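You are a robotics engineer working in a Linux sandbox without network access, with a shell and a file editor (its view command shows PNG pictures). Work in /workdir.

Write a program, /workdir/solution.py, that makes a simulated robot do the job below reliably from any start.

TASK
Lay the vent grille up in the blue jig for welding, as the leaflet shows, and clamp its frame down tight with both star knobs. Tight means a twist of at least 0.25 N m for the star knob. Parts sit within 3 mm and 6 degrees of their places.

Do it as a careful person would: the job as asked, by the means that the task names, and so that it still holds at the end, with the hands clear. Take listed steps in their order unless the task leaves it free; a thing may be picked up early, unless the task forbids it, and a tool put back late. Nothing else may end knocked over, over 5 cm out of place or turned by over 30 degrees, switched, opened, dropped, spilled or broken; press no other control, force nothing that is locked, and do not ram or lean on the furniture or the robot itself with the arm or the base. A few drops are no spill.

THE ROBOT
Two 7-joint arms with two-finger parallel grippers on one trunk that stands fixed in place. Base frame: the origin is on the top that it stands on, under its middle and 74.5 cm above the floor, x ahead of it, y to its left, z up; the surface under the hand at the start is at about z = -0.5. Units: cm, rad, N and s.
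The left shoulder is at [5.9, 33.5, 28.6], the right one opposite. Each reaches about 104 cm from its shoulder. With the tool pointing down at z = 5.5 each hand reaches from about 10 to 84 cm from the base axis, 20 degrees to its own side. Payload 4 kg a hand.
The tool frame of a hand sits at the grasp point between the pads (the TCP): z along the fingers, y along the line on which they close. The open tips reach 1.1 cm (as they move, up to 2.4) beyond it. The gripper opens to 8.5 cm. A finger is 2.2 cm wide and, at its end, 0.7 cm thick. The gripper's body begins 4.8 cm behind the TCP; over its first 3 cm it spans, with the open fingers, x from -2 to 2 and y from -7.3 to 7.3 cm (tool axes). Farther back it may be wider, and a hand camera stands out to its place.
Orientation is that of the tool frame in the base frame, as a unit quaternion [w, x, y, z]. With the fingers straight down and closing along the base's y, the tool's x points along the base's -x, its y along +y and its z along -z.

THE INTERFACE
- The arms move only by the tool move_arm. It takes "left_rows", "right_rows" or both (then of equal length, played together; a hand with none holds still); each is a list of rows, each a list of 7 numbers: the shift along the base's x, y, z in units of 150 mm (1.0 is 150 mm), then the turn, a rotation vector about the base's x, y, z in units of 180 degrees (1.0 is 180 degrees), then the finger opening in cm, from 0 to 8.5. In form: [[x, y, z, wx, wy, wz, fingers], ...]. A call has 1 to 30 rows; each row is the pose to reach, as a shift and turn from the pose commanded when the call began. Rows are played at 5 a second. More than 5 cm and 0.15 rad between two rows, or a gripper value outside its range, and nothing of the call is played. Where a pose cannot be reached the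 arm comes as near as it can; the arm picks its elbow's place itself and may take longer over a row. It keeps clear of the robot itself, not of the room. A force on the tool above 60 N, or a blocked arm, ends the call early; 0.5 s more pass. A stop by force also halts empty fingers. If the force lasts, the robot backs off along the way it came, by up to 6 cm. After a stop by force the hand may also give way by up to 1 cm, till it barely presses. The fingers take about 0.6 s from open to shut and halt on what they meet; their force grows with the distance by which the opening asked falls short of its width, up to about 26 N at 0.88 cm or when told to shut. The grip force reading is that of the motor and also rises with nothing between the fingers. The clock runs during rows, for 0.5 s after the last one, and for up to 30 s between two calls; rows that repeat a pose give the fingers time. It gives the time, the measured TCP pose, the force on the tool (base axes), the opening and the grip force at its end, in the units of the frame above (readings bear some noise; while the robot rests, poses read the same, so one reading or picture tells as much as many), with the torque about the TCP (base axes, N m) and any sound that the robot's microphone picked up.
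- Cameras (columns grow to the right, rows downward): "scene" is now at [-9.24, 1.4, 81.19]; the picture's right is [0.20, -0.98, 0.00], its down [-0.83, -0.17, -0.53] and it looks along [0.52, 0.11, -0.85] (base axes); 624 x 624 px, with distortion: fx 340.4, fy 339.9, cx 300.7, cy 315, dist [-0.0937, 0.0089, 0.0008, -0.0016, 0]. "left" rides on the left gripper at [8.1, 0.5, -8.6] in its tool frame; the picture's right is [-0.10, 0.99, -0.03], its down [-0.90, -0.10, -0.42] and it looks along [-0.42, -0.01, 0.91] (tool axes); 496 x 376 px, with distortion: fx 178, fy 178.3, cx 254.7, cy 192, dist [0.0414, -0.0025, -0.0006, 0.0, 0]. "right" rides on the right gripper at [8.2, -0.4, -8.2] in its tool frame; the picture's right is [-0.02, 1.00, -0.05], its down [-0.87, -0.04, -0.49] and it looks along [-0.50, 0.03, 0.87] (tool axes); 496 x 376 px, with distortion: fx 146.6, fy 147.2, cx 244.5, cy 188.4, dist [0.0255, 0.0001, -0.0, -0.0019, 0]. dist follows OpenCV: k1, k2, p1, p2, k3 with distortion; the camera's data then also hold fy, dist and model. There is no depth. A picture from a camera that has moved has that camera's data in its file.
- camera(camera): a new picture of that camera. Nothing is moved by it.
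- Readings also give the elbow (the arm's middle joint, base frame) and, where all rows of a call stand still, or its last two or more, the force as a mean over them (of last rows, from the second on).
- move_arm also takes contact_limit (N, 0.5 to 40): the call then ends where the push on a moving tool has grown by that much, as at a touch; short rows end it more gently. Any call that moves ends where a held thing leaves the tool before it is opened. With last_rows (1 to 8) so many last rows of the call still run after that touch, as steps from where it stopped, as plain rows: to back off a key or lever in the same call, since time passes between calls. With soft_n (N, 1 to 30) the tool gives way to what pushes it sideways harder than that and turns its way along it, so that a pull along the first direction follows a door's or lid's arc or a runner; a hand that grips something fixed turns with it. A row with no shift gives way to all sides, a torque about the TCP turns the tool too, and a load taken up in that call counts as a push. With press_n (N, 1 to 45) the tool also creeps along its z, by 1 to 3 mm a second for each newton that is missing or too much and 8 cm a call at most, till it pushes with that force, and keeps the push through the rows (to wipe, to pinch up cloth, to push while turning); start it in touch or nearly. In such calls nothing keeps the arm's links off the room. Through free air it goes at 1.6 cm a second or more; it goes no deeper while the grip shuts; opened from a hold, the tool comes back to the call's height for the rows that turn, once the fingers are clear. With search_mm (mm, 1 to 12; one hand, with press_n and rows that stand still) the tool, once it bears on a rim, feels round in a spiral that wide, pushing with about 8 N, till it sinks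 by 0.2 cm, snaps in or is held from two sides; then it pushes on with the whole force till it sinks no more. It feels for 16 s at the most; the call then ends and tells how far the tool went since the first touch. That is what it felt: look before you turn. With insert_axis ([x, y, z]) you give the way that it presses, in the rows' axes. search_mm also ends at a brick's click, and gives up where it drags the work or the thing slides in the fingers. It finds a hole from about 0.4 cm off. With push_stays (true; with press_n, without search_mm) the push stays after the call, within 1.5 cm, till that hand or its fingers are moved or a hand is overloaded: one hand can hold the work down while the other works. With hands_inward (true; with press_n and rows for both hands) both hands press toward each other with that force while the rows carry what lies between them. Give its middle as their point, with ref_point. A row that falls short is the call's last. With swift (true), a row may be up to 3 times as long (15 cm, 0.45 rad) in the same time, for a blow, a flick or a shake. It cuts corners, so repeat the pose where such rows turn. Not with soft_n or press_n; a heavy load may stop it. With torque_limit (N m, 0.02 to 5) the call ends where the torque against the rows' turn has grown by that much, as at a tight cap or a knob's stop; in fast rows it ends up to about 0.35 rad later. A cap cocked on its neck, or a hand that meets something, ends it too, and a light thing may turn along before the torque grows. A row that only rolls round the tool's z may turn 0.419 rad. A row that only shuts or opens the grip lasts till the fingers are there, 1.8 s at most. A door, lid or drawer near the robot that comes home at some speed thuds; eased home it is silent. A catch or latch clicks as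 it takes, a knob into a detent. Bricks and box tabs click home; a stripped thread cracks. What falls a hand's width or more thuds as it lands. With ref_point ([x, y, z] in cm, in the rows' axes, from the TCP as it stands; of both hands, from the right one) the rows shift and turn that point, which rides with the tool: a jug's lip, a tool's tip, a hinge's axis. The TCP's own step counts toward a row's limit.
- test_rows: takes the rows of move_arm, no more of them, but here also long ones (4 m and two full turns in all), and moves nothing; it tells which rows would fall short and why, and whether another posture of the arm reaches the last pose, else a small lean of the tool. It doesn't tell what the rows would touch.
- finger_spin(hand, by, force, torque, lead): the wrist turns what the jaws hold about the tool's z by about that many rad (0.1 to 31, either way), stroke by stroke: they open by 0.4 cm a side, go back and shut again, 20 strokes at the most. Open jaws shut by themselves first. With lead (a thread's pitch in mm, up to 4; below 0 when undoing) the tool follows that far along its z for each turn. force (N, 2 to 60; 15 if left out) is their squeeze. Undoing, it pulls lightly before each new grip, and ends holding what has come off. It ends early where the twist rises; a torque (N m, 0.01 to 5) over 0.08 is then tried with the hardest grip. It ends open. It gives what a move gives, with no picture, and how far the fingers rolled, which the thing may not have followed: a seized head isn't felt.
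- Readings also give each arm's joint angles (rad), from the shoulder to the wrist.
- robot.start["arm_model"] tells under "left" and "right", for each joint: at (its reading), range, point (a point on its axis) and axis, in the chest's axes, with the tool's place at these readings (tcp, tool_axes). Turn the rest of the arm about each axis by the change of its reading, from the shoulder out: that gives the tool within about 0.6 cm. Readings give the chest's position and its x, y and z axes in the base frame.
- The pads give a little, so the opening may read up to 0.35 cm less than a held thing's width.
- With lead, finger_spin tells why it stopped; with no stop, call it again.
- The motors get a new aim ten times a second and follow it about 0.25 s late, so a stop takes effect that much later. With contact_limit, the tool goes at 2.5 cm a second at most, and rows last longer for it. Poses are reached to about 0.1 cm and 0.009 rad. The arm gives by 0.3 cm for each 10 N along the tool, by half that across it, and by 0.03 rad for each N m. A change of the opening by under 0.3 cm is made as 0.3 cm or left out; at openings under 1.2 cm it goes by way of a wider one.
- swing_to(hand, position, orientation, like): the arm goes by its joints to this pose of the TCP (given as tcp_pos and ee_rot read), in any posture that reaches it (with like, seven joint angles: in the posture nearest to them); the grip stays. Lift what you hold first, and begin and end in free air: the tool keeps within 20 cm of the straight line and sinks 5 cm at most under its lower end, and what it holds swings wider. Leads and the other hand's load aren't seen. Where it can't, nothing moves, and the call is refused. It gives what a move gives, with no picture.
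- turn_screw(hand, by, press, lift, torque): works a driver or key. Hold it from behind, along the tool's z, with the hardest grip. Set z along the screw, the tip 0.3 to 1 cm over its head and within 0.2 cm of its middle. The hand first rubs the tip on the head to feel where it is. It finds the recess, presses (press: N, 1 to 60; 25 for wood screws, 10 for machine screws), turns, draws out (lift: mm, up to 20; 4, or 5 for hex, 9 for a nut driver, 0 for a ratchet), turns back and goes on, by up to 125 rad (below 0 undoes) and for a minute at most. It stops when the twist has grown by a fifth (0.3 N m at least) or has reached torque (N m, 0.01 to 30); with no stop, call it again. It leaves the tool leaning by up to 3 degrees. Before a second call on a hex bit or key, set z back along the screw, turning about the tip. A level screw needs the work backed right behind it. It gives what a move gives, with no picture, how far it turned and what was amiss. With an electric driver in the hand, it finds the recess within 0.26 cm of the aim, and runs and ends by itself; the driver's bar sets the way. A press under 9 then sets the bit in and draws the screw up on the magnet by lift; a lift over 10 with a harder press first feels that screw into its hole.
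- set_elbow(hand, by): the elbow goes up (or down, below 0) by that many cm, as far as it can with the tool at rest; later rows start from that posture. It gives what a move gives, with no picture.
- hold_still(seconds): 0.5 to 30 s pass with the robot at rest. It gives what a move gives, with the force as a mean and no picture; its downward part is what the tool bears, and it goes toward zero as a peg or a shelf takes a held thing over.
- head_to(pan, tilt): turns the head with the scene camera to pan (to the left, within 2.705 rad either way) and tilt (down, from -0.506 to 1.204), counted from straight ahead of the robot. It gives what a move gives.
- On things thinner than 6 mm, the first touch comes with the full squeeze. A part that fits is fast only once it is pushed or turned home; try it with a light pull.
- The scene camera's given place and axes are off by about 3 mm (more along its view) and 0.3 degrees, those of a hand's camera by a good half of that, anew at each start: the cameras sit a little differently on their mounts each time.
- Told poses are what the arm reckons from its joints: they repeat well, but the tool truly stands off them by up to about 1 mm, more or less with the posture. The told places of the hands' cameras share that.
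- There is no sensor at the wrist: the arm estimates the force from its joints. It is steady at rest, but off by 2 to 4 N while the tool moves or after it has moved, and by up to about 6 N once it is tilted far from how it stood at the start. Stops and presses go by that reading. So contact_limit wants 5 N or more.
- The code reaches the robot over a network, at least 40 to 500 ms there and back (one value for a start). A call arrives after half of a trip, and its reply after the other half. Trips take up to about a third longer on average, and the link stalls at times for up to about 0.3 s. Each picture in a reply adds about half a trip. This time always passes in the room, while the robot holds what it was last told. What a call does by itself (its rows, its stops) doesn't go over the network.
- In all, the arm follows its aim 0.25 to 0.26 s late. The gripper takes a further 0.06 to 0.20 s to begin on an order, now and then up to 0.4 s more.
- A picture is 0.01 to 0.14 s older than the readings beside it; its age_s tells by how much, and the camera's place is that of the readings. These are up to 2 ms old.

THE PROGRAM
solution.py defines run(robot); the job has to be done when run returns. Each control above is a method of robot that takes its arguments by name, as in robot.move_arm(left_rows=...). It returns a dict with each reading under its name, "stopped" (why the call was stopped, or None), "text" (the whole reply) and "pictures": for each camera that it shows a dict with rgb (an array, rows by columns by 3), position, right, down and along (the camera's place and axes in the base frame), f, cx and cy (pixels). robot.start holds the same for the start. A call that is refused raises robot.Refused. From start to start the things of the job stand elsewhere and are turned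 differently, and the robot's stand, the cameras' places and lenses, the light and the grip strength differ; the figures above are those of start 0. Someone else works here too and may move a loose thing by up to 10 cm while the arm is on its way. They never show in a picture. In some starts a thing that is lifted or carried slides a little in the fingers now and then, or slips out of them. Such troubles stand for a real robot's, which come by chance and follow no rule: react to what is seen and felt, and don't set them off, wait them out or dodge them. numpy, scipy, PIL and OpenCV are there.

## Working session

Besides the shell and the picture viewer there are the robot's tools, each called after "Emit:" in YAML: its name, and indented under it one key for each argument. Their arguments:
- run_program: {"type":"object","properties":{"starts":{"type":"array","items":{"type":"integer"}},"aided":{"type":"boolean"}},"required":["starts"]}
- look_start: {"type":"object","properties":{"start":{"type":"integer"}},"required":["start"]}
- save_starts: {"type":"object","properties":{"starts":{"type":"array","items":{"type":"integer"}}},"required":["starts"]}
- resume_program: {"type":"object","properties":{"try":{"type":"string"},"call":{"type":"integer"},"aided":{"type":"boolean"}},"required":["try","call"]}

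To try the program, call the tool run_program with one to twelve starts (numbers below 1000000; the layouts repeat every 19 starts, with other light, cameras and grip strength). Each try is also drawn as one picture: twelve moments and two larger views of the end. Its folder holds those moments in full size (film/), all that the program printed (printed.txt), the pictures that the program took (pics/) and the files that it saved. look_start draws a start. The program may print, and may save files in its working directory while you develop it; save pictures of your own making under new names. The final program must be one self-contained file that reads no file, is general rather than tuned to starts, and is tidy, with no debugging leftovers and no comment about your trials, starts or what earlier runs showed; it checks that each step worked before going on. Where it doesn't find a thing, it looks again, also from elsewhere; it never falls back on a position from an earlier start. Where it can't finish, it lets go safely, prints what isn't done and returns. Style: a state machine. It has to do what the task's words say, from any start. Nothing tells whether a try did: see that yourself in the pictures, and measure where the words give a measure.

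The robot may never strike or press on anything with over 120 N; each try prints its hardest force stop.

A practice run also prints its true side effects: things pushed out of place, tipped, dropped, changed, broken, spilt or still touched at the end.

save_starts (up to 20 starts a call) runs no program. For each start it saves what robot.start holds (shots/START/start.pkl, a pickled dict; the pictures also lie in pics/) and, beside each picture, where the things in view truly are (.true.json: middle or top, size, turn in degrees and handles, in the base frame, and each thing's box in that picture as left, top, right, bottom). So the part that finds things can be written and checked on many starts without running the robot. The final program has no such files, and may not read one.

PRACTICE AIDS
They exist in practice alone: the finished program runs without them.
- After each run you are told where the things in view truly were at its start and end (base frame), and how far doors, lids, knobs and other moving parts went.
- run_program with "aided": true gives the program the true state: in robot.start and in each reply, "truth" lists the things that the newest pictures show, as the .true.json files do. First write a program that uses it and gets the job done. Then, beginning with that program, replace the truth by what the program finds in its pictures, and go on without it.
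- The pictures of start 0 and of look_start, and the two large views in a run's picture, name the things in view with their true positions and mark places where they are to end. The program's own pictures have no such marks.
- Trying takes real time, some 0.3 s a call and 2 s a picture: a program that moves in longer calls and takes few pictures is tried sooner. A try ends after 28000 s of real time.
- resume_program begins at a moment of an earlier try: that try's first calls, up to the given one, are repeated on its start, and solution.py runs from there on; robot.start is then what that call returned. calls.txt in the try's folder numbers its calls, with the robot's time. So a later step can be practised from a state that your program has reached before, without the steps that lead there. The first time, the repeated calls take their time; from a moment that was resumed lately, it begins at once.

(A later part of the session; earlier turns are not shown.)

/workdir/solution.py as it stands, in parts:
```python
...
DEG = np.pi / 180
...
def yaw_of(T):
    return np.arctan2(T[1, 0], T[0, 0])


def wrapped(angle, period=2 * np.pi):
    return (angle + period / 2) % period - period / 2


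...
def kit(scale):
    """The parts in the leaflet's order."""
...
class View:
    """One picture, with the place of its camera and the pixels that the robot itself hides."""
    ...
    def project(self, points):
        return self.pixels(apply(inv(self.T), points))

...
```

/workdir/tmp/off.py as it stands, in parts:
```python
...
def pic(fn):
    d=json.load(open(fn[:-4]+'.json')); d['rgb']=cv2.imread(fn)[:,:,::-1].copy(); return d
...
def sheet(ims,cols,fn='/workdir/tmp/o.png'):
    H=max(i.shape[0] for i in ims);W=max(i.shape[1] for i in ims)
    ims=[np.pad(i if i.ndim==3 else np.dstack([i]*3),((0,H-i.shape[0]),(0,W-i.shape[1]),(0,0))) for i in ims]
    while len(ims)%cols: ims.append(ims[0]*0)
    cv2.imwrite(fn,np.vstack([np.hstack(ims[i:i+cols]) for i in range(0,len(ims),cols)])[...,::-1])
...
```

Emit:
run_program:
  starts: [52001,52003,52005,52007,52009,52011,52013,52015,52017,52019]

```text
start 52001: the program ran to its end; ended at 1783 s after 525 calls; force stops 0; side effects: none; picture: runs/018_start52001/film.png
truly, at the start (base frame, cm): long frame tube middle [42.0, 37.2, 0.2], turned 167.0 degrees; short frame tube middle [33.5, 8.7, 0.2], turned -2.0 degrees; long notched bar middle [20.9, -54.1, 1.4], turned -180.0 degrees; clamp bar middle [51.2, 2.6, -0.2], turned -15.0 degrees; long frame tube middle [23.0, 14.5, 0.2], turned 15.0 degrees; short frame tube middle [38.5, 30.1, 0.2], turned 175.0 degrees; long notched bar middle [20.9, -57.5, 1.4], turned -180.0 degrees; clamp bar middle [53.3, 12.9, -0.2], turned 162.0 degrees; short notched bar middle [20.8, -44.0, 1.4], turned -180.0 degrees; short notched bar middle [20.8, -47.4, 1.4], turned -180.0 degrees; short notched bar middle [20.8, -50.7, 1.4], turned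 -180.0 degrees; gilt ring middle [63.2, 18.7, 0.2], turned -8.0 degrees; gilt ring middle [57.4, -44.5, 0.2], turned 47.0 degrees; gilt ring middle [43.9, 17.6, 0.2], turned -50.0 degrees; gilt ring middle [51.4, -26.1, 0.2], turned 116.0 degrees; star knob middle [45.6, -46.8, 0.5], turned 159.0 degrees
truly, at the end (base frame, cm): long frame tube middle [23.3, -14.7, 1.2], turned -93.0 degrees; short frame tube middle [33.5, -2.4, 1.2], turned 177.0 degrees; long notched bar middle [36.1, -15.3, 1.2], turned 87.0 degrees; clamp bar middle [33.7, 0.5, 2.6], turned 87.0 degrees; long frame tube middle [42.8, -15.6, 1.2], turned -93.0 degrees; short frame tube middle [32.5, -27.9, 1.2], turned 177.0 degrees; long notched bar middle [30.0, -15.0, 1.2], turned 87.0 degrees; clamp bar middle [32.3, -30.7, 2.6], turned 87.0 degrees; short notched bar middle [33.1, -15.1, 1.2], turned 177.0 degrees; short notched bar middle [33.3, -9.1, 1.2], turned 177.0 degrees; short notched bar middle [32.8, -21.2, 1.2], turned 178.0 degrees; gilt ring middle [26.6, -24.1, 1.2], turned 147.0 degrees; gilt ring middle [27.5, -5.8, 1.2], turned -24.0 degrees; gilt ring middle [38.6, -24.4, 1.2], turned -104.0 degrees; gilt ring middle [39.4, -6.4, 1.2], turned 91.0 degrees; star knob middle [32.3, -30.7, 4.2], turned 25.0 degrees
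Done: the grille is laid up and both knobs are tight.

start 52003: the program ran to its end; ended at 1789 s after 524 calls; force stops 0; side effects: none; picture: runs/018_start52003/film.png
truly, at the start (base frame, cm): long frame tube middle [42.3, 30.5, 0.4], turned 8.0 degrees; short frame tube middle [62.2, 44.2, 0.4], turned 92.0 degrees; long notched bar middle [36.2, -32.6, 1.5], turned -168.0 degrees; clamp bar middle [41.0, 48.9, -0.1], turned -25.0 degrees; long frame tube middle [21.1, 51.8, 0.4], turned 180.0 degrees; short frame tube middle [19.8, 44.2, 0.4], turned -7.0 degrees; long notched bar middle [36.9, -35.9, 1.5], turned -168.0 degrees; clamp bar middle [18.2, 31.7, -0.1], turned -171.0 degrees; short notched bar middle [34.1, -22.7, 1.5], turned -169.0 degrees; short notched bar middle [34.8, -26.0, 1.5], turned -168.0 degrees; short notched bar middle [35.5, -29.3, 1.5], turned -168.0 degrees; gilt ring middle [55.0, -15.7, 0.4], turned 133.0 degrees; gilt ring middle [55.2, -4.0, 0.4], turned 134.0 degrees; gilt ring middle [39.0, 42.0, 0.4], turned 78.0 degrees; gilt ring middle [47.4, 51.6, 0.4], turned -124.0 degrees; star knob middle [57.2, -33.1, 0.6], turned 179.0 degrees
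truly, at the end (base frame, cm): long frame tube middle [46.8, 5.9, 1.3], turned -81.0 degrees; short frame tube middle [39.0, -8.1, 1.3], turned -171.0 degrees; long notched bar middle [40.2, 4.9, 1.3], turned -82.0 degrees; clamp bar middle [39.5, -10.8, 2.7], turned -81.0 degrees; long frame tube middle [27.6, 3.1, 1.3], turned 99.0 degrees; short frame tube middle [35.2, 17.0, 1.3], turned 9.0 degrees; long notched bar middle [34.2, 4.1, 1.3], turned 98.0 degrees; clamp bar middle [34.9, 19.9, 2.7], turned 99.0 degrees; short notched bar middle [37.2, 4.5, 1.3], turned -172.0 degrees; short notched bar middle [36.3, 10.5, 1.3], turned -171.0 degrees; short notched bar middle [38.1, -1.4, 1.3], turned -172.0 degrees; gilt ring middle [44.4, -3.5, 1.3], turned -167.0 degrees; gilt ring middle [41.8, 14.3, 1.3], turned 117.0 degrees; gilt ring middle [30.0, 12.5, 1.3], turned -62.0 degrees; gilt ring middle [32.7, -5.3, 1.3], turned -81.0 degrees; star knob middle [39.5, -10.8, 4.4], turned -64.0 degrees
Done: the grille is laid up and both knobs are tight.

start 52005: the program ran to its end; ended at 1988 s after 602 calls; force stops 0; side effects: none; picture: runs/018_start52005/film.png
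truly, at the start (base frame, cm): long frame tube middle [36.4, 22.4, 0.8], turned -4.0 degrees; short frame tube middle [37.5, 37.6, 0.8], turned -27.0 degrees; long notched bar middle [21.6, -42.9, 2.0], turned 176.0 degrees; clamp bar middle [54.1, 32.9, 0.4], turned -99.0 degrees; long frame tube middle [45.5, 27.5, 0.8], turned -6.0 degrees; short frame tube middle [47.8, 42.6, 0.8], turned 155.0 degrees; long notched bar middle [21.0, -48.0, 2.0], turned 179.0 degrees; clamp bar middle [66.6, 42.0, 0.4], turned 20.0 degrees; short notched bar middle [22.1, -34.2, 2.0], turned 175.0 degrees; short notched bar middle [22.1, -36.1, 2.0], turned 176.0 degrees; short notched bar middle [21.8, -39.5, 2.0], turned 176.0 degrees; gilt ring middle [36.6, -38.8, 0.8], turned -97.0 degrees; gilt ring middle [53.7, -43.7, 0.8], turned 90.0 degrees; gilt ring middle [48.7, -19.7, 0.8], turned 143.0 degrees; gilt ring middle [51.0, -2.3, 0.8], turned 96.0 degrees; star knob middle [54.0, 15.6, 1.1], turned 65.0 degrees
truly, at the end (base frame, cm): long frame tube middle [44.0, -5.9, 1.8], turned 76.0 degrees; short frame tube middle [37.6, 9.1, 1.8], turned -14.0 degrees; long notched bar middle [37.4, -4.2, 1.8], turned -104.0 degrees; clamp bar middle [38.4, 11.9, 3.2], turned -105.0 degrees; long frame tube middle [24.9, -1.0, 1.8], turned -104.0 degrees; short frame tube middle [31.2, -16.0, 1.8], turned -14.0 degrees; long notched bar middle [31.5, -2.7, 1.8], turned -104.0 degrees; clamp bar middle [30.5, -18.8, 3.2], turned -105.0 degrees; short notched bar middle [34.5, -3.4, 1.8], turned 166.0 degrees; short notched bar middle [36.0, 2.5, 1.8], turned 166.0 degrees; short notched bar middle [32.9, -9.3, 1.8], turned 166.0 degrees; gilt ring middle [38.0, -13.7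, 1.8], turned 87.0 degrees; gilt ring middle [26.3, -10.9, 1.8], turned 9.0 degrees; gilt ring middle [30.7, 6.9, 1.8], turned 74.0 degrees; gilt ring middle [42.7, 3.8, 1.8], turned 86.0 degrees; star knob middle [38.4, 11.8, 4.9], turned 108.0 degrees
pick: stopped in row 4 (right hand): the held thing left the tool; the commanded pose is now the measured one
Done: the grille is laid up and both knobs are tight.

start 52007: the program ran to its end; ended at 2077 s after 626 calls; force stops 0; side effects: none; picture: runs/018_start52007/film.png
truly, at the start (base frame, cm): long frame tube middle [22.5, 46.6, 0.8], turned 7.0 degrees; short frame tube middle [18.2, 60.3, 0.8], turned 24.0 degrees; long notched bar middle [36.3, -14.9, 2.1], turned -170.0 degrees; clamp bar middle [49.8, 25.4, 0.2], turned 96.0 degrees; long frame tube middle [13.7, 51.9, 0.8], turned -165.0 degrees; short frame tube middle [12.8, 72.2, 0.8], turned -12.0 degrees; long notched bar middle [36.9, -18.7, 2.1], turned -170.0 degrees; clamp bar middle [54.3, 55.9, 0.2], turned 116.0 degrees; short notched bar middle [34.3, -3.5, 2.1], turned 10.0 degrees; short notched bar middle [35.0, -7.3, 2.1], turned 10.0 degrees; short notched bar middle [35.6, -11.1, 2.1], turned 10.0 degrees; gilt ring middle [37.4, -25.1, 0.8], turned -28.0 degrees; gilt ring middle [57.6, -7.9, 0.8], turned -142.0 degrees; gilt ring middle [49.3, 15.3, 0.8], turned -71.0 degrees; gilt ring middle [44.2, 66.0, 0.8], turned 6.0 degrees; star knob middle [49.5, 4.2, 1.0], turned -40.0 degrees
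truly, at the end (base frame, cm): long frame tube middle [41.7, 23.9, 1.8], turned -80.0 degrees; short frame tube middle [28.4, 36.3, 1.8], turned 9.0 degrees; long notched bar middle [34.2, 22.6, 1.8], turned 100.0 degrees; clamp bar middle [33.8, 4.6, 3.4], turned -80.0 degrees; long frame tube middle [19.9, 20.2, 1.8], turned 100.0 degrees; short frame tube middle [33.3, 7.8, 1.8], turned 10.0 degrees; long notched bar middle [27.5, 21.5, 1.8], turned 100.0 degrees; clamp bar middle [27.9, 39.5, 3.4], turned 100.0 degrees; short notched bar middle [30.9, 22.1, 1.8], turned -170.0 degrees; short notched bar middle [29.7, 28.7, 1.8], turned -170.0 degrees; short notched bar middle [32.0, 15.3, 1.8], turned -170.0 degrees; gilt ring middle [22.4, 30.9, 1.8], turned 59.0 degrees; gilt ring middle [39.2, 13.0, 1.8], turned -131.0 degrees; gilt ring middle [36.0, 33.2, 1.8], turned 126.0 degrees; gilt ring middle [25.9, 10.7, 1.8], turned 152.0 degrees; star knob middle [33.9, 4.7, 5.3], turned 116.0 degrees
Done: the grille is laid up and both knobs are tight.

start 52009: the program ran to its end; ended at 2793 s after 832 calls; force stops 0; side effects: none; picture: runs/018_start52009/film.png
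truly, at the start (base frame, cm): long frame tube middle [28.7, 28.3, 0.0], turned -6.0 degrees; short frame tube middle [37.1, 45.3, 0.0], turned -19.0 degrees; long notched bar middle [27.0, -32.1, 1.2], turned -179.0 degrees; clamp bar middle [54.7, 41.3, -0.5], turned 133.0 degrees; long frame tube middle [46.4, 32.3, 0.0], turned -20.0 degrees; short frame tube middle [17.0, 40.2, 0.0], turned -19.0 degrees; long notched bar middle [26.5, -37.4, 1.2], turned -178.0 degrees; clamp bar middle [44.1, 51.2, -0.5], turned -20.0 degrees; short notched bar middle [26.1, -23.2, 1.2], turned -178.0 degrees; short notched bar middle [26.2, -26.7, 1.2], turned -178.0 degrees; short notched bar middle [26.3, -30.3, 1.2], turned -178.0 degrees; gilt ring middle [49.4, -21.7, 0.0], turned -87.0 degrees; gilt ring middle [57.9, -27.5, 0.0], turned 126.0 degrees; gilt ring middle [46.2, -37.7, 0.0], turned 2.0 degrees; gilt ring middle [54.2, 9.2, 0.0], turned 97.0 degrees; star knob middle [51.7, -8.8, 0.2], turned -7.0 degrees
truly, at the end (base frame, cm): long frame tube middle [45.8, 2.1, 1.0], turned -98.0 degrees; short frame tube middle [33.7, -9.7, 1.0], turned 172.0 degrees; long notched bar middle [38.8, 3.2, 1.0], turned -99.0 degrees; clamp bar middle [38.1, 19.7, 2.5], turned -98.0 degrees; long frame tube middle [25.5, 5.1, 1.0], turned 82.0 degrees; short frame tube middle [37.7, 16.9, 1.0], turned -9.0 degrees; long notched bar middle [32.5, 4.1, 1.0], turned -98.0 degrees; clamp bar middle [33.3, -12.6, 2.5], turned 82.0 degrees; short notched bar middle [35.6, 3.6, 1.0], turned -8.0 degrees; short notched bar middle [36.6, 9.9, 1.0], turned 172.0 degrees; short notched bar middle [34.7, -2.6, 1.0], turned 171.0 degrees; gilt ring middle [40.5, -6.8, 1.0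], turned 99.0 degrees; gilt ring middle [30.7, 14.0, 1.0], turned -52.0 degrees; gilt ring middle [28.1, -4.8, 1.0], turned -119.0 degrees; gilt ring middle [43.4, 12.1, 1.0], turned -161.0 degrees; star knob middle [33.3, -12.6, 4.2], turned 18.0 degrees
pick: stopped in row 4 (left hand): the held thing left the tool; the commanded pose is now the measured one
screw: the knob does not get tight
put_down: the right arm was stopped on its way: stopped in row 29 (right hand): the held thing left the tool; the commanded pose is now the measured one
aim: the left arm was stopped on its way: stopped (left hand): the held thing left the tool; the commanded pose is now the measured one
Done: the grille is laid up and both knobs are tight.

start 52011: the program ran to its end; ended at 1625 s after 554 calls; force stops 0; side effects: none; picture: runs/018_start52011/film.png
truly, at the start (base frame, cm): long frame tube middle [28.3, 16.2, 0.4], turned -11.0 degrees; short frame tube middle [35.4, 30.5, 0.4], turned -8.0 degrees; long notched bar middle [21.1, -43.9, 1.6], turned 166.0 degrees; clamp bar middle [62.9, 26.7, 0.0], turned 13.0 degrees; long frame tube middle [36.2, 21.0, 0.4], turned -11.0 degrees; short frame tube middle [53.7, 38.0, 0.4], turned -80.0 degrees; long notched bar middle [20.3, -47.4, 1.6], turned -14.0 degrees; clamp bar middle [45.3, 45.1, 0.0], turned -56.0 degrees; short notched bar middle [23.7, -33.7, 1.6], turned 166.0 degrees; short notched bar middle [22.8, -37.1, 1.6], turned 166.0 degrees; short notched bar middle [22.0, -40.5, 1.6], turned 166.0 degrees; gilt ring middle [55.3, 14.1, 0.4], turned 112.0 degrees; gilt ring middle [45.1, -55.0, 0.4], turned 1.0 degrees; gilt ring middle [69.1, 20.3, 0.4], turned -22.0 degrees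; gilt ring middle [53.3, 0.7, 0.4], turned 135.0 degrees; star knob middle [47.5, -42.4, 0.7], turned 37.0 degrees
truly, at the end (base frame, cm): long frame tube middle [42.6, -8.8, 1.4], turned 79.0 degrees; short frame tube middle [35.2, 6.3, 1.4], turned -12.0 degrees; long notched bar middle [35.8, -7.4, 1.4], turned -101.0 degrees; clamp bar middle [35.9, 9.1, 2.9], turned 79.0 degrees; long frame tube middle [22.8, -4.8, 1.4], turned -101.0 degrees; short frame tube middle [30.1, -19.7, 1.4], turned 169.0 degrees; long notched bar middle [29.6, -6.1, 1.4], turned 79.0 degrees; clamp bar middle [29.6, -22.7, 2.9], turned 79.0 degrees; short notched bar middle [32.7, -6.8, 1.4], turned 169.0 degrees; short notched bar middle [34.0, -0.6, 1.4], turned 169.0 degrees; short notched bar middle [31.5, -12.8, 1.4], turned 168.0 degrees; gilt ring middle [36.8, -17.3, 1.4], turned 8.0 degrees; gilt ring middle [24.8, -14.5, 1.4], turned 87.0 degrees; gilt ring middle [28.5, 3.7, 1.4], turned 141.0 degrees; gilt ring middle [40.7, 1.2, 1.4], turned -117.0 degrees; star knob middle [29.5, -22.6, 4.6], turned 135.0 degrees
Done: the grille is laid up and both knobs are tight.

start 52013: the program ran to its end; ended at 1874 s after 609 calls; force stops 0; side effects: none; picture: runs/018_start52013/film.png
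truly, at the start (base frame, cm): long frame tube middle [25.0, 8.4, 0.9], turned -8.0 degrees; short frame tube middle [32.2, 20.0, 0.9], turned 1.0 degrees; long notched bar middle [24.0, -52.0, 2.2], turned 175.0 degrees; clamp bar middle [52.7, -5.0, 0.4], turned -13.0 degrees; long frame tube middle [42.7, 11.3, 0.9], turned -3.0 degrees; short frame tube middle [36.4, 27.3, 0.9], turned 4.0 degrees; long notched bar middle [23.7, -55.7, 2.2], turned 175.0 degrees; clamp bar middle [53.4, 18.8, 0.4], turned -31.0 degrees; short notched bar middle [25.0, -40.8, 2.2], turned 175.0 degrees; short notched bar middle [24.7, -44.5, 2.2], turned 175.0 degrees; short notched bar middle [24.3, -46.7, 2.2], turned 176.0 degrees; gilt ring middle [32.4, -66.5, 0.9], turned -126.0 degrees; gilt ring middle [8.9, -60.6, 0.9], turned 7.0 degrees; gilt ring middle [68.2, 13.5, 0.9], turned -69.0 degrees; gilt ring middle [66.7, 3.8, 0.9], turned -116.0 degrees; star knob middle [48.9, -25.3, 1.2], turned -95.0 degrees
truly, at the end (base frame, cm): long frame tube middle [43.0, -18.1, 2.0], turned -100.0 degrees; short frame tube middle [34.8, -2.4, 2.0], turned -10.0 degrees; long notched bar middle [35.6, -16.8, 2.0], turned 80.0 degrees; clamp bar middle [35.4, 0.7, 3.5], turned -100.0 degrees; long frame tube middle [21.8, -14.4, 2.0], turned -100.0 degrees; short frame tube middle [29.9, -30.2, 2.0], turned 170.0 degrees; long notched bar middle [29.1, -15.6, 2.0], turned 80.0 degrees; clamp bar middle [29.4, -33.1, 3.5], turned 80.0 degrees; short notched bar middle [32.3, -16.2, 2.0], turned 170.0 degrees; short notched bar middle [33.5, -9.6, 2.0], turned 170.0 degrees; short notched bar middle [31.2, -22.8, 2.0], turned 170.0 degrees; gilt ring middle [24.1, -24.9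, 2.0], turned -16.0 degrees; gilt ring middle [27.5, -5.2, 2.0], turned 129.0 degrees; gilt ring middle [37.2, -27.3, 2.0], turned -117.0 degrees; gilt ring middle [40.7, -7.5, 2.0], turned 64.0 degrees; star knob middle [35.4, 0.6, 5.3], turned -177.0 degrees
pick: the short tube is no longer between the fingers
Done: the grille is laid up and both knobs are tight.

start 52015: the program ran to its end; ended at 1624 s after 544 calls; force stops 0; side effects: none; picture: runs/018_start52015/film.png
truly, at the start (base frame, cm): long frame tube middle [49.3, 27.4, 0.1], turned -37.0 degrees; short frame tube middle [39.5, 46.6, 0.1], turned -36.0 degrees; long notched bar middle [17.0, -23.3, 1.3], turned 138.0 degrees; clamp bar middle [55.1, 8.8, -0.4], turned 167.0 degrees; long frame tube middle [44.9, 36.5, 0.1], turned -34.0 degrees; short frame tube middle [50.9, 46.9, 0.1], turned -47.0 degrees; long notched bar middle [14.6, -25.9, 1.3], turned 138.0 degrees; clamp bar middle [64.4, 48.4, -0.4], turned -123.0 degrees; short notched bar middle [24.1, -15.3, 1.3], turned 138.0 degrees; short notched bar middle [21.7, -18.0, 1.3], turned 138.0 degrees; short notched bar middle [19.3, -20.6, 1.3], turned 138.0 degrees; gilt ring middle [33.8, -26.3, 0.1], turned 169.0 degrees; gilt ring middle [79.5, 30.5, 0.1], turned -130.0 degrees; gilt ring middle [47.1, -6.5, 0.1], turned -3.0 degrees; gilt ring middle [73.5, 21.2, 0.1], turned 32.0 degrees; star knob middle [1.7, -25.3, 0.4], turned -30.0 degrees
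truly, at the end (base frame, cm): long frame tube middle [41.8, 2.7, 1.1], turned -122.0 degrees; short frame tube middle [40.3, 19.5, 1.1], turned -32.0 degrees; long notched bar middle [35.8, 6.5, 1.1], turned -122.0 degrees; clamp bar middle [41.8, 22.0, 2.6], turned 57.0 degrees; long frame tube middle [24.5, 13.7, 1.1], turned -122.0 degrees; short frame tube middle [26.0, -3.2, 1.1], turned -32.0 degrees; long notched bar middle [30.5, 9.9, 1.1], turned 58.0 degrees; clamp bar middle [24.4, -5.7, 2.6], turned -122.0 degrees; short notched bar middle [33.2, 8.2, 1.1], turned -32.0 degrees; short notched bar middle [36.5, 13.5, 1.1], turned -33.0 degrees; short notched bar middle [29.8, 2.8, 1.1], turned -32.0 degrees; gilt ring middle [33.3, -3.2, 1.1], turned -111.0 degrees; gilt ring middle [22.6, 3.5, 1.1], turned 141.0 degrees; gilt ring middle [43.5, 12.9, 1.1], turned -131.0 degrees; gilt ring middle [32.9, 19.6, 1.1], turned -56.0 degrees; star knob middle [24.4, -5.6, 4.3], turned -51.0 degrees
Done: the grille is laid up and both knobs are tight.

start 52017: the program ran to its end; ended at 1746 s after 523 calls; force stops 0; side effects: none; picture: runs/018_start52017/film.png
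truly, at the start (base frame, cm): long frame tube middle [47.4, 38.3, 1.0], turned -17.0 degrees; short frame tube middle [40.2, 50.0, 1.0], turned -16.0 degrees; long notched bar middle [16.6, -20.4, 2.3], turned 152.0 degrees; clamp bar middle [75.6, 41.0, 0.4], turned -33.0 degrees; long frame tube middle [47.0, 42.8, 1.0], turned -15.0 degrees; short frame tube middle [44.0, 60.9, 1.0], turned -43.0 degrees; long notched bar middle [14.8, -23.8, 2.3], turned 152.0 degrees; clamp bar middle [56.1, 48.7, 0.4], turned -57.0 degrees; short notched bar middle [22.0, -10.1, 2.3], turned 152.0 degrees; short notched bar middle [20.2, -13.6, 2.3], turned 152.0 degrees; short notched bar middle [18.4, -17.0, 2.3], turned 152.0 degrees; gilt ring middle [37.2, -34.5, 1.0], turned 152.0 degrees; gilt ring middle [62.3, 52.1, 1.0], turned 110.0 degrees; gilt ring middle [60.0, 9.5, 1.0], turned 180.0 degrees; gilt ring middle [54.3, -25.7, 1.0], turned 153.0 degrees; star knob middle [59.2, 25.2, 1.2], turned -136.0 degrees
truly, at the end (base frame, cm): long frame tube middle [49.5, 10.4, 2.1], turned -105.0 degrees; short frame tube middle [42.4, 27.3, 2.1], turned 165.0 degrees; long notched bar middle [42.1, 12.3, 2.1], turned -105.0 degrees; clamp bar middle [34.2, -4.0, 3.7], turned 76.0 degrees; long frame tube middle [27.9, 16.0, 2.1], turned -105.0 degrees; short frame tube middle [35.1, -0.9, 2.1], turned -15.0 degrees; long notched bar middle [35.4, 14.1, 2.1], turned 76.0 degrees; clamp bar middle [43.3, 30.5, 3.7], turned -105.0 degrees; short notched bar middle [38.8, 13.2, 2.1], turned -15.0 degrees; short notched bar middle [40.5, 19.9, 2.1], turned -15.0 degrees; short notched bar middle [37.0, 6.6, 2.1], turned -15.0 degrees; gilt ring middle [29.4, 5.0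, 2.1], turned -24.0 degrees; gilt ring middle [34.7, 24.9, 2.1], turned -132.0 degrees; gilt ring middle [48.1, 21.3, 2.1], turned 27.0 degrees; gilt ring middle [42.7, 1.6, 2.1], turned 178.0 degrees; star knob middle [43.3, 30.4, 5.5], turned -146.0 degrees
Done: the grille is laid up and both knobs are tight.

start 52019: the program ran to its end; ended at 2182 s after 663 calls; force stops 0; side effects: none; picture: runs/018_start52019/film.png
truly, at the start (base frame, cm): long frame tube middle [37.8, 16.9, 0.4], turned 13.0 degrees; short frame tube middle [27.4, 27.3, 0.4], turned 8.0 degrees; long notched bar middle [51.3, -44.1, 1.6], turned -175.0 degrees; clamp bar middle [8.7, 20.5, -0.1], turned -45.0 degrees; long frame tube middle [32.9, 21.4, 0.4], turned 14.0 degrees; short frame tube middle [44.3, 43.6, 0.4], turned -178.0 degrees; long notched bar middle [51.7, -49.4, 1.6], turned -175.0 degrees; clamp bar middle [32.1, 36.2, -0.1], turned -39.0 degrees; short notched bar middle [49.2, -31.6, 1.6], turned -173.0 degrees; short notched bar middle [50.6, -36.8, 1.6], turned -175.0 degrees; short notched bar middle [50.9, -40.5, 1.6], turned -175.0 degrees; gilt ring middle [69.1, -27.1, 0.4], turned 75.0 degrees; gilt ring middle [41.5, 31.6, 0.4], turned -165.0 degrees; gilt ring middle [55.3, -19.3, 0.4], turned 92.0 degrees; gilt ring middle [52.4, -0.6, 0.4], turned -110.0 degrees; star knob middle [54.2, -8.0, 0.6], turned -178.0 degrees
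truly, at the end (base frame, cm): long frame tube middle [45.9, -6.2, 1.4], turned 101.0 degrees; short frame tube middle [33.0, 5.4, 1.4], turned -169.0 degrees; long notched bar middle [38.8, -7.5, 1.4], turned 101.0 degrees; clamp bar middle [38.8, -24.6, 2.9], turned 101.0 degrees; long frame tube middle [25.3, -10.1, 1.4], turned 101.0 degrees; short frame tube middle [38.2, -21.6, 1.4], turned 11.0 degrees; long notched bar middle [32.4, -8.7, 1.4], turned -79.0 degrees; clamp bar middle [32.5, 8.4, 2.9], turned -79.0 degrees; short notched bar middle [35.6, -8.1, 1.4], turned -169.0 degrees; short notched bar middle [34.3, -1.7, 1.4], turned -169.0 degrees; short notched bar middle [36.8, -14.5, 1.4], turned 11.0 degrees; gilt ring middle [27.4, 0.3, 1.4], turned -109.0 degrees; gilt ring middle [31.1, -18.9, 1.4], turned 101.0 degrees; gilt ring middle [43.8, -16.6, 1.4], turned 89.0 degrees; gilt ring middle [40.1, 2.8, 1.4], turned -1.0 degrees; star knob middle [38.7, -24.6, 4.7], turned -125.0 degrees
pick: stopped in row 4 (right hand): the held thing left the tool; the commanded pose is now the measured one
pick: stopped in row 4 (right hand): the held thing left the tool; the commanded pose is now the measured one
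pick: the knob is no longer between the fingers
Done: the grille is laid up and both knobs are tight.
```

```bash
cd /workdir/tmp; ls ../runs/018_start52009; cat > t4.py <<'E'
from off import *
# order: LT ST LB C LT ST LB C SB SB SB (x y yaw), R R R R K (x y)
D={52001:"23.3 -14.7 -93 33.5 -2.4 177 36.1 -15.3 87 33.7 .5 87 42.8 -15.6 -93 32.5 -27.9 177 30 -15 87 32.3 -30.7 87 33.1 -15.1 177 33.3 -9.1 177 32.8 -21.2 178|26.6 -24.1 27.5 -5.8 38.6 -24.4 39.4 -6.4 32.3 -30.7",
52003:"46.8 5.9 -81 39 -8.1 -171 40.2 4.9 -82 39.5 -10.8 -81 27.6 3.1 99 35.2 17 9 34.2 4.1 98 34.9 19.9 99 37.2 4.5 -172 36.3 10.5 -171 38.1 -1.4 -172|44.4 -3.5 41.8 14.3 30 12.5 32.7 -5.3 39.5 -10.8",
52005:"44 -5.9 76 37.6 9.1 -14 37.4 -4.2 -104 38.4 11.9 -105 24.9 -1 -104 31.2 -16 -14 31.5 -2.7 -104 30.5 -18.8 -105 34.5 -3.4 166 36 2.5 166 32.9 -9.3 166|38 -13.7 26.3 -10.9 30.7 6.9 42.7 3.8 38.4 11.8",
52007:"41.7 23.9 -80 28.4 36.3 9 34.2 22.6 100 33.8 4.6 -80 19.9 20.2 100 33.3 7.8 10 27.5 21.5 100 27.9 39.5 100 30.9 22.1 -170 29.7 28.7 -170 32 15.3 -170|22.4 30.9 39.2 13 36 33.2 25.9 10.7 33.9 4.7",
52009:"45.8 2.1 -98 33.7 -9.7 172 38.8 3.2 -99 38.1 19.7 -98 25.5 5.1 82 37.7 16.9 -9 32.5 4.1 -98 33.3 -12.6 82 35.6 3.6 -8 36.6 9.9 172 34.7 -2.6 171|40.5 -6.8 30.7 14 28.1 -4.8 43.4 12.1 33.3 -12.6",
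52011:"42.6 -8.8 79 35.2 6.3 -12 35.8 -7.4 -101 35.9 9.1 79 22.8 -4.8 -101 30.1 -19.7 169 29.6 -6.1 79 29.6 -22.7 79 32.7 -6.8 169 34 -.6 169 31.5 -12.8 168|36.8 -17.3 24.8 -14.5 28.5 3.7 40.7 1.2 29.5 -22.6",
52013:"43 -18.1 -100 34.8 -2.4 -10 35.6 -16.8 80 35.4 .7 -100 21.8 -14.4 -100 29.9 -30.2 170 29.1 -15.6 80 29.4 -33.1 80 32.3 -16.2 170 33.5 -9.6 170 31.2 -22.8 170|24.1 -24.9 27.5 -5.2 37.2 -27.3 40.7 -7.5 35.4 .6",
52015:"41.8 2.7 -122 40.3 19.5 -32 35.8 6.5 -122 41.8 22 57 24.5 13.7 -122 26 -3.2 -32 30.5 9.9 58 24.4 -5.7 -122 33.2 8.2 -32 36.5 13.5 -33 29.8 2.8 -32|33.3 -3.2 22.6 3.5 43.5 12.9 32.9 19.6 24.4 -5.6",
52017:"49.5 10.4 -105 42.4 27.3 165 42.1 12.3 -105 34.2 -4 76 27.9 16 -105 35.1 -.9 -15 35.4 14.1 76 43.3 30.5 -105 38.8 13.2 -15 40.5 19.9 -15 37 6.6 -15|29.4 5 34.7 24.9 48.1 21.3 42.7 1.6 43.3 30.4",
52019:"45.9 -6.2 101 33 5.4 -169 38.8 -7.5 101 38.8 -24.6 101 25.3 -10.1 101 38.2 -21.6 11 32.4 -8.7 -79 32.5 8.4 -79 35.6 -8.1 -169 34.3 -1.7 -169 36.8 -14.5 11|27.4 .3 31.1 -18.9 43.8 -16.6 40.1 2.8 38.7 -24.6"}
K=kit(1); ks=[0,1,2,5,0,1,2,5,3,3,3,4,4,4,4,6]
for n,s in D.items():
    a,b=(np.array(t.split(),float) for t in s.split('|')); a=a.reshape(-1,3); p=np.vstack([a[:,:2],b.reshape(-1,2)])@(1,1j)
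    c=p[8]; m=(p[3]-p[7])/33.1j
    q=np.array([min((T[0,3]+1j*T[1,3] for T in K[k].seats),key=lambda z:abs(c+m*z-x)) for k,x in zip(ks,p)])
    (c,m)=np.linalg.lstsq(np.c_[q*0+1,q][:11],p[:11],rcond=None)[0]
    ye=[wrapped(y*DEG-np.angle(m)-yaw_of(K[k].seats[0]),np.pi)/DEG for k,y in zip(ks,a[:,2])]
    print(n,'scale %.3f worst %.1f mm, %.1f deg'%(abs(m),10*abs(c+m*q-p).max(),np.abs(ye).max()))
ims=[]
for n in D:
    im=cv2.imread(sorted(glob.glob('/workdir/runs/018_start%d/film/*'%n))[-1])[...,::-1]
    v=View(pic(sorted(glob.glob('/workdir/runs/018_start%d/pics/*scene.png'%n))[-1]))
    a=np.array(D[n].split('|')[0].split(),float).reshape(-1,3); x,y=np.int32(v.project(np.r_[a[8,:2],2])*im.shape[0]/624); r=int(im.shape[0]*.16)
    c=im[y-int(r*1.3):y+int(r*.7),x-r:x+r]; c=cv2.resize(np.uint8(np.clip(c*(115/np.median(c)),0,255)),(380,380),interpolation=cv2.INTER_CUBIC); cv2.putText(c,str(n),(3,15),0,.55,(255,255,0),2); ims.append(c)
sheet(ims,4)
E
python3 t4.py; for d in ../runs/018_*; do grep -c finger_spin $d/calls.txt; done | tr '\n' ' '; md5sum ../solution.py ../runs/018_start52001/solution.py
```

```text
calls.txt
film
film.png
pics
printed.txt
solution.py
52001 scale 0.943 worst 1.8 mm, 0.5 deg
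52003 scale 0.938 worst 1.3 mm, 0.5 deg
52005 scale 0.956 worst 1.7 mm, 0.6 deg
52007 scale 1.068 worst 1.7 mm, 0.7 deg
52009 scale 0.989 worst 1.2 mm, 0.5 deg
52011 scale 0.978 worst 2.5 mm, 0.8 deg
52013 scale 1.039 worst 1.2 mm, 0.0 deg
52015 scale 0.989 worst 1.4 mm, 0.8 deg
52017 scale 1.077 worst 1.9 mm, 0.7 deg
52019 scale 1.015 worst 1.4 mm, 0.2 deg
16 16 14 14 17 12 14 12 14 14 5b0a2548f484d190eb4907fee1846ace  ../solution.py
5b0a2548f484d190eb4907fee1846ace  ../runs/018_start52001/solution.py
```

View /workdir/tmp/o.png

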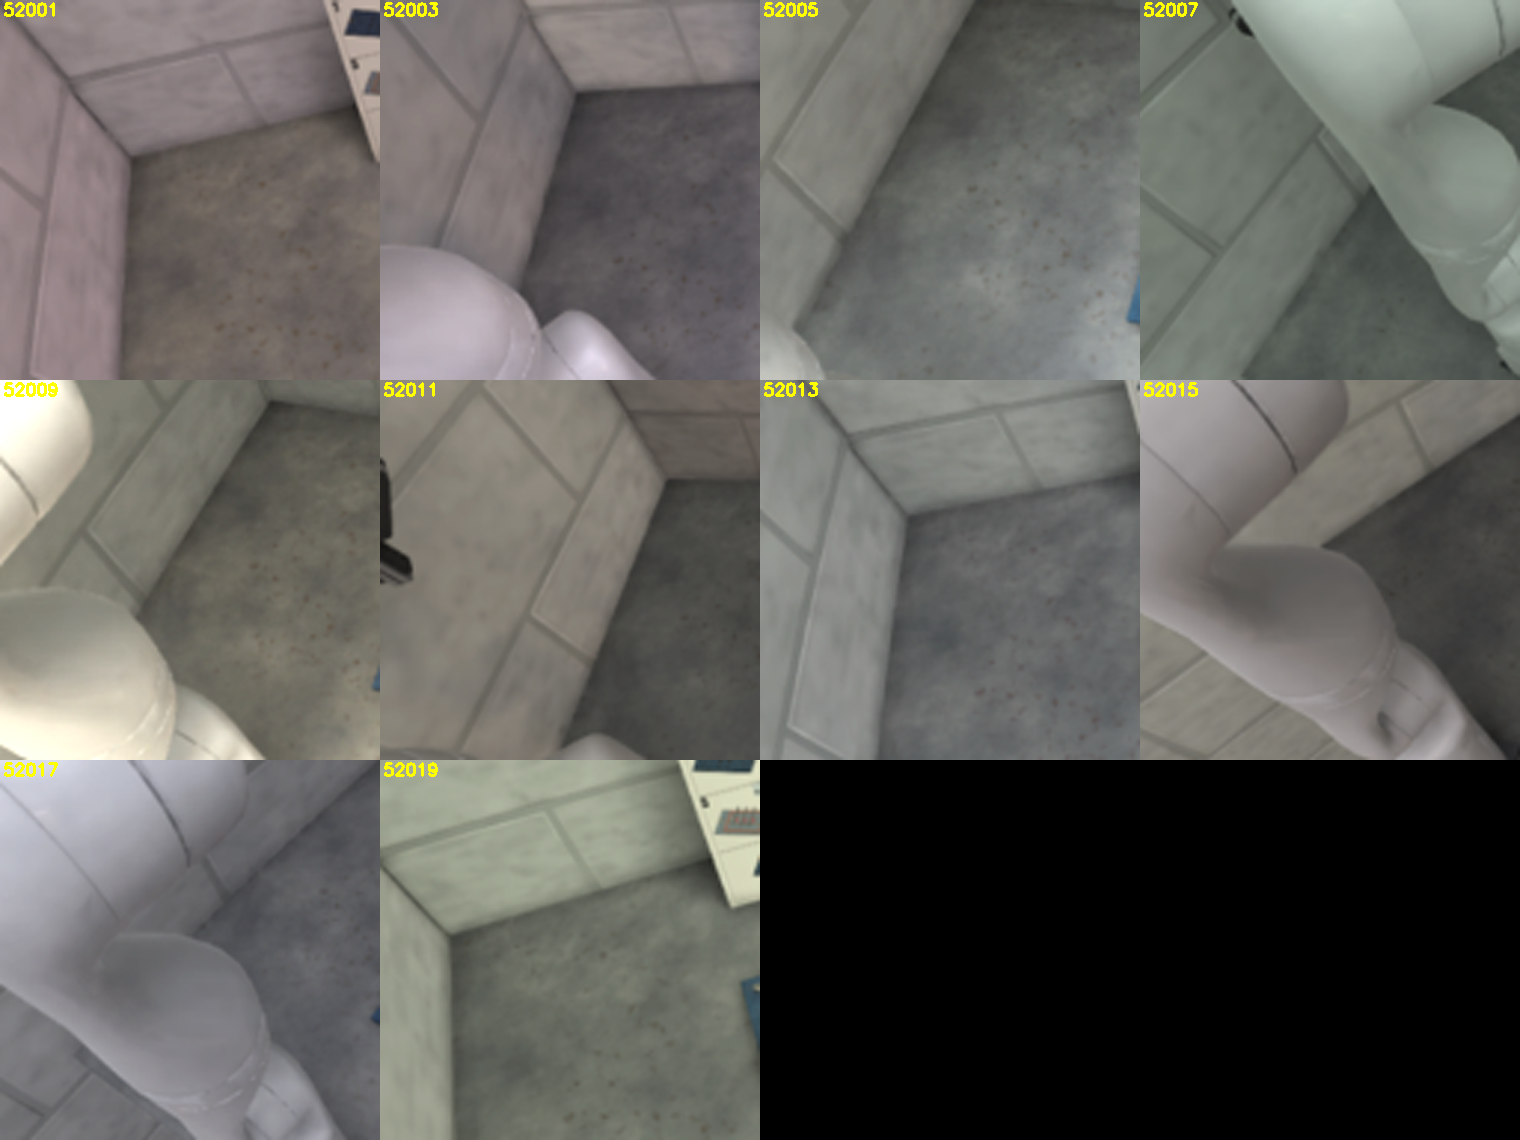

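```bash
cd /workdir/tmp; sed -i 's/; r=int(im.shape\[0\]\*.16)/; r=int(im.shape[0]*.17); x+=(im.shape[1]-im.shape[0])\/\/2/; s/(380,380)/(320,320)/' t4.py; python3 t4.py >/dev/null; grep -n -B3 -A1 finger_spin ../runs/018_start52009/calls.txt | head -12 | cut -c1-150
```

```text
493-493 1263.6 s camera
494-494 1264.9 s move_arm
495-495 1268.5 s move_arm
496:496 1291.3 s finger_spin
497-497 1293.4 s swing_to
--
655-655 1785.7 s camera
656-656 1787.0 s move_arm
657-657 1791.4 s move_arm
658:658 1825.0 s finger_spin
659:659 1859.2 s finger_spin
660:660 1894.0 s finger_spin
```

View /workdir/tmp/o.png

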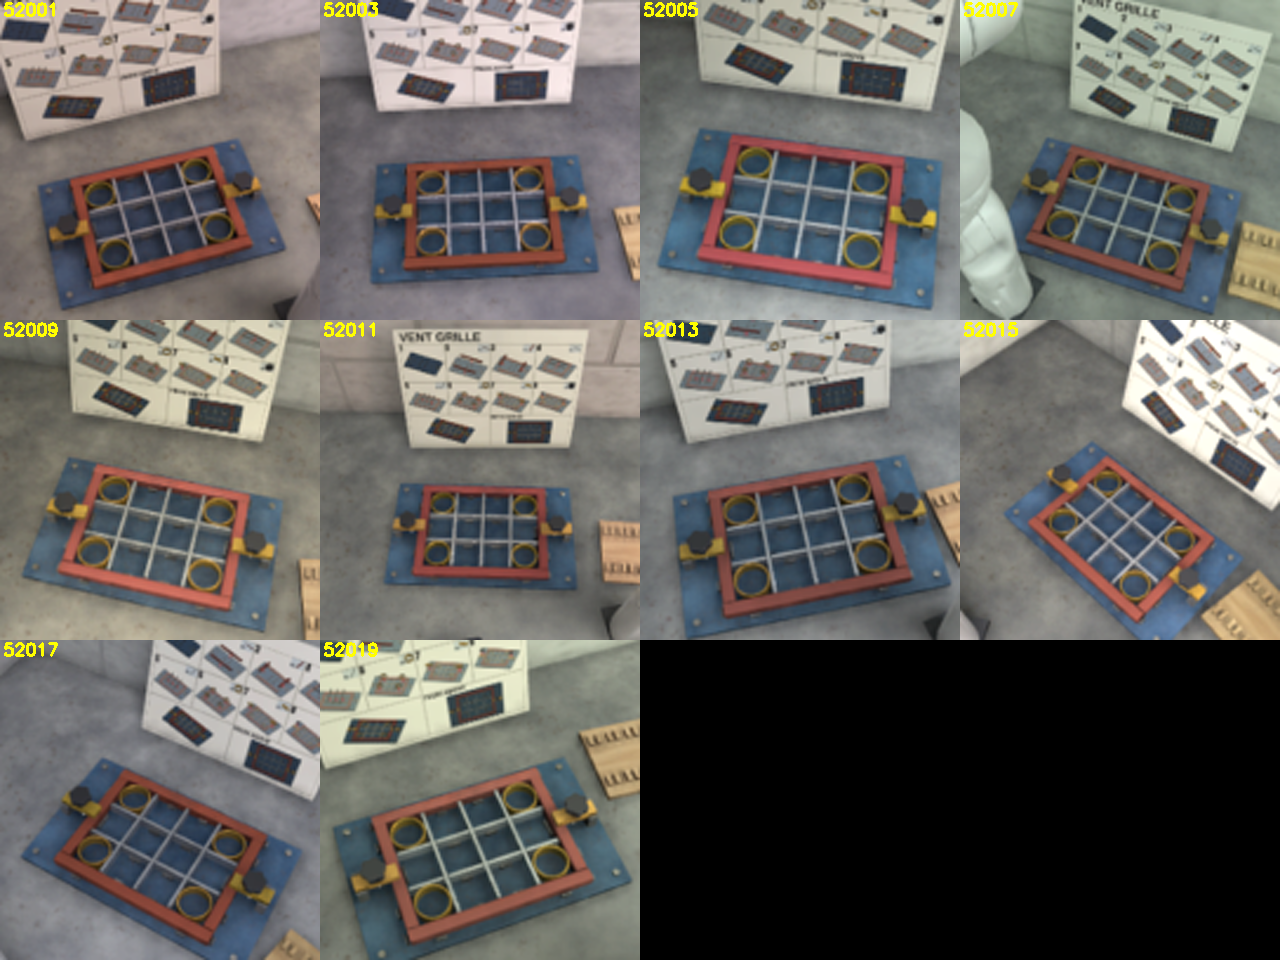

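```bash
cd /workdir/tmp; cat > t5.py <<'E'
from off import *
d='/workdir/runs/018_start52009/'
calls=[int(l.split()[0]) for l in open(d+'calls.txt') if 'camera' in l]
fs=sorted(glob.glob(d+'pics/*.png')); print(len(calls),len(fs),[f.split('/')[-1] for f in fs[:5]])
fs=fs[-len(calls):]; i=calls.index(493); ims=[]
for k in (i-2,i-1,i+1,i+2,i+3,i+4):
    im=cv2.imread(fs[k])[...,::-1]; im=cv2.resize(np.uint8(np.clip(im*(100/np.median(im)),0,255)),(420,320)); cv2.putText(im,str(calls[k]),(3,15),0,.55,(255,255,0),2); ims.append(im)
sheet(ims,3)
E
python3 t5.py
```

```text
192 195 ['000_left.png', '000_right.png', '000_scene.png', '001_scene.png', '016_left.png']
```

View /workdir/tmp/o.png

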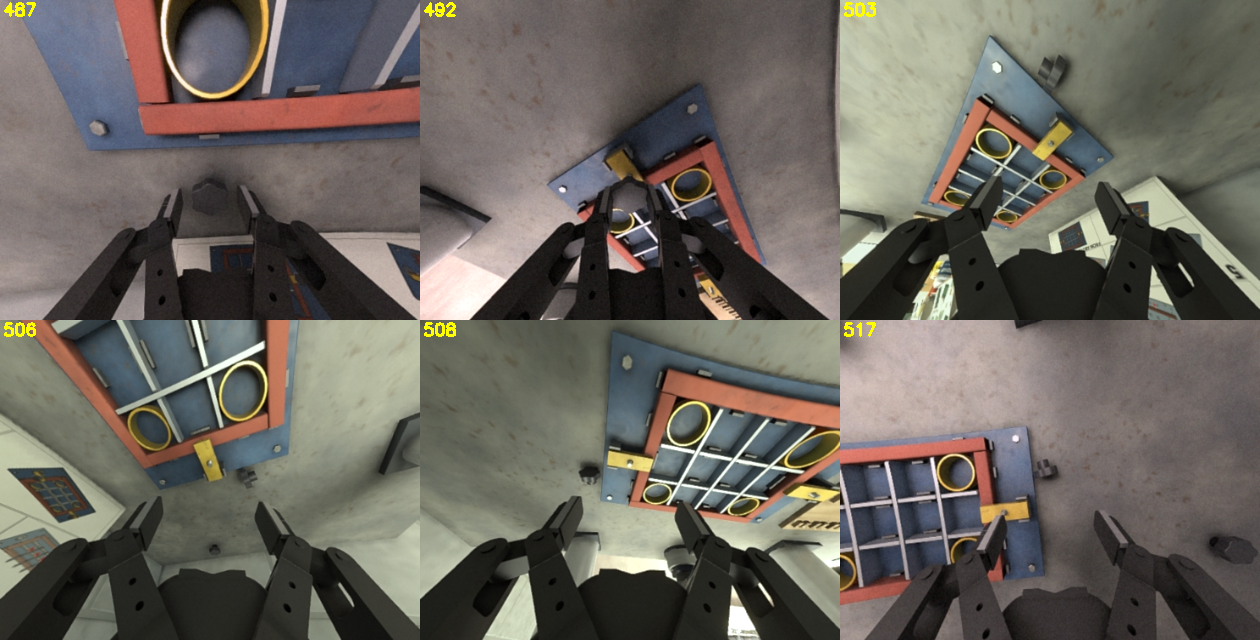

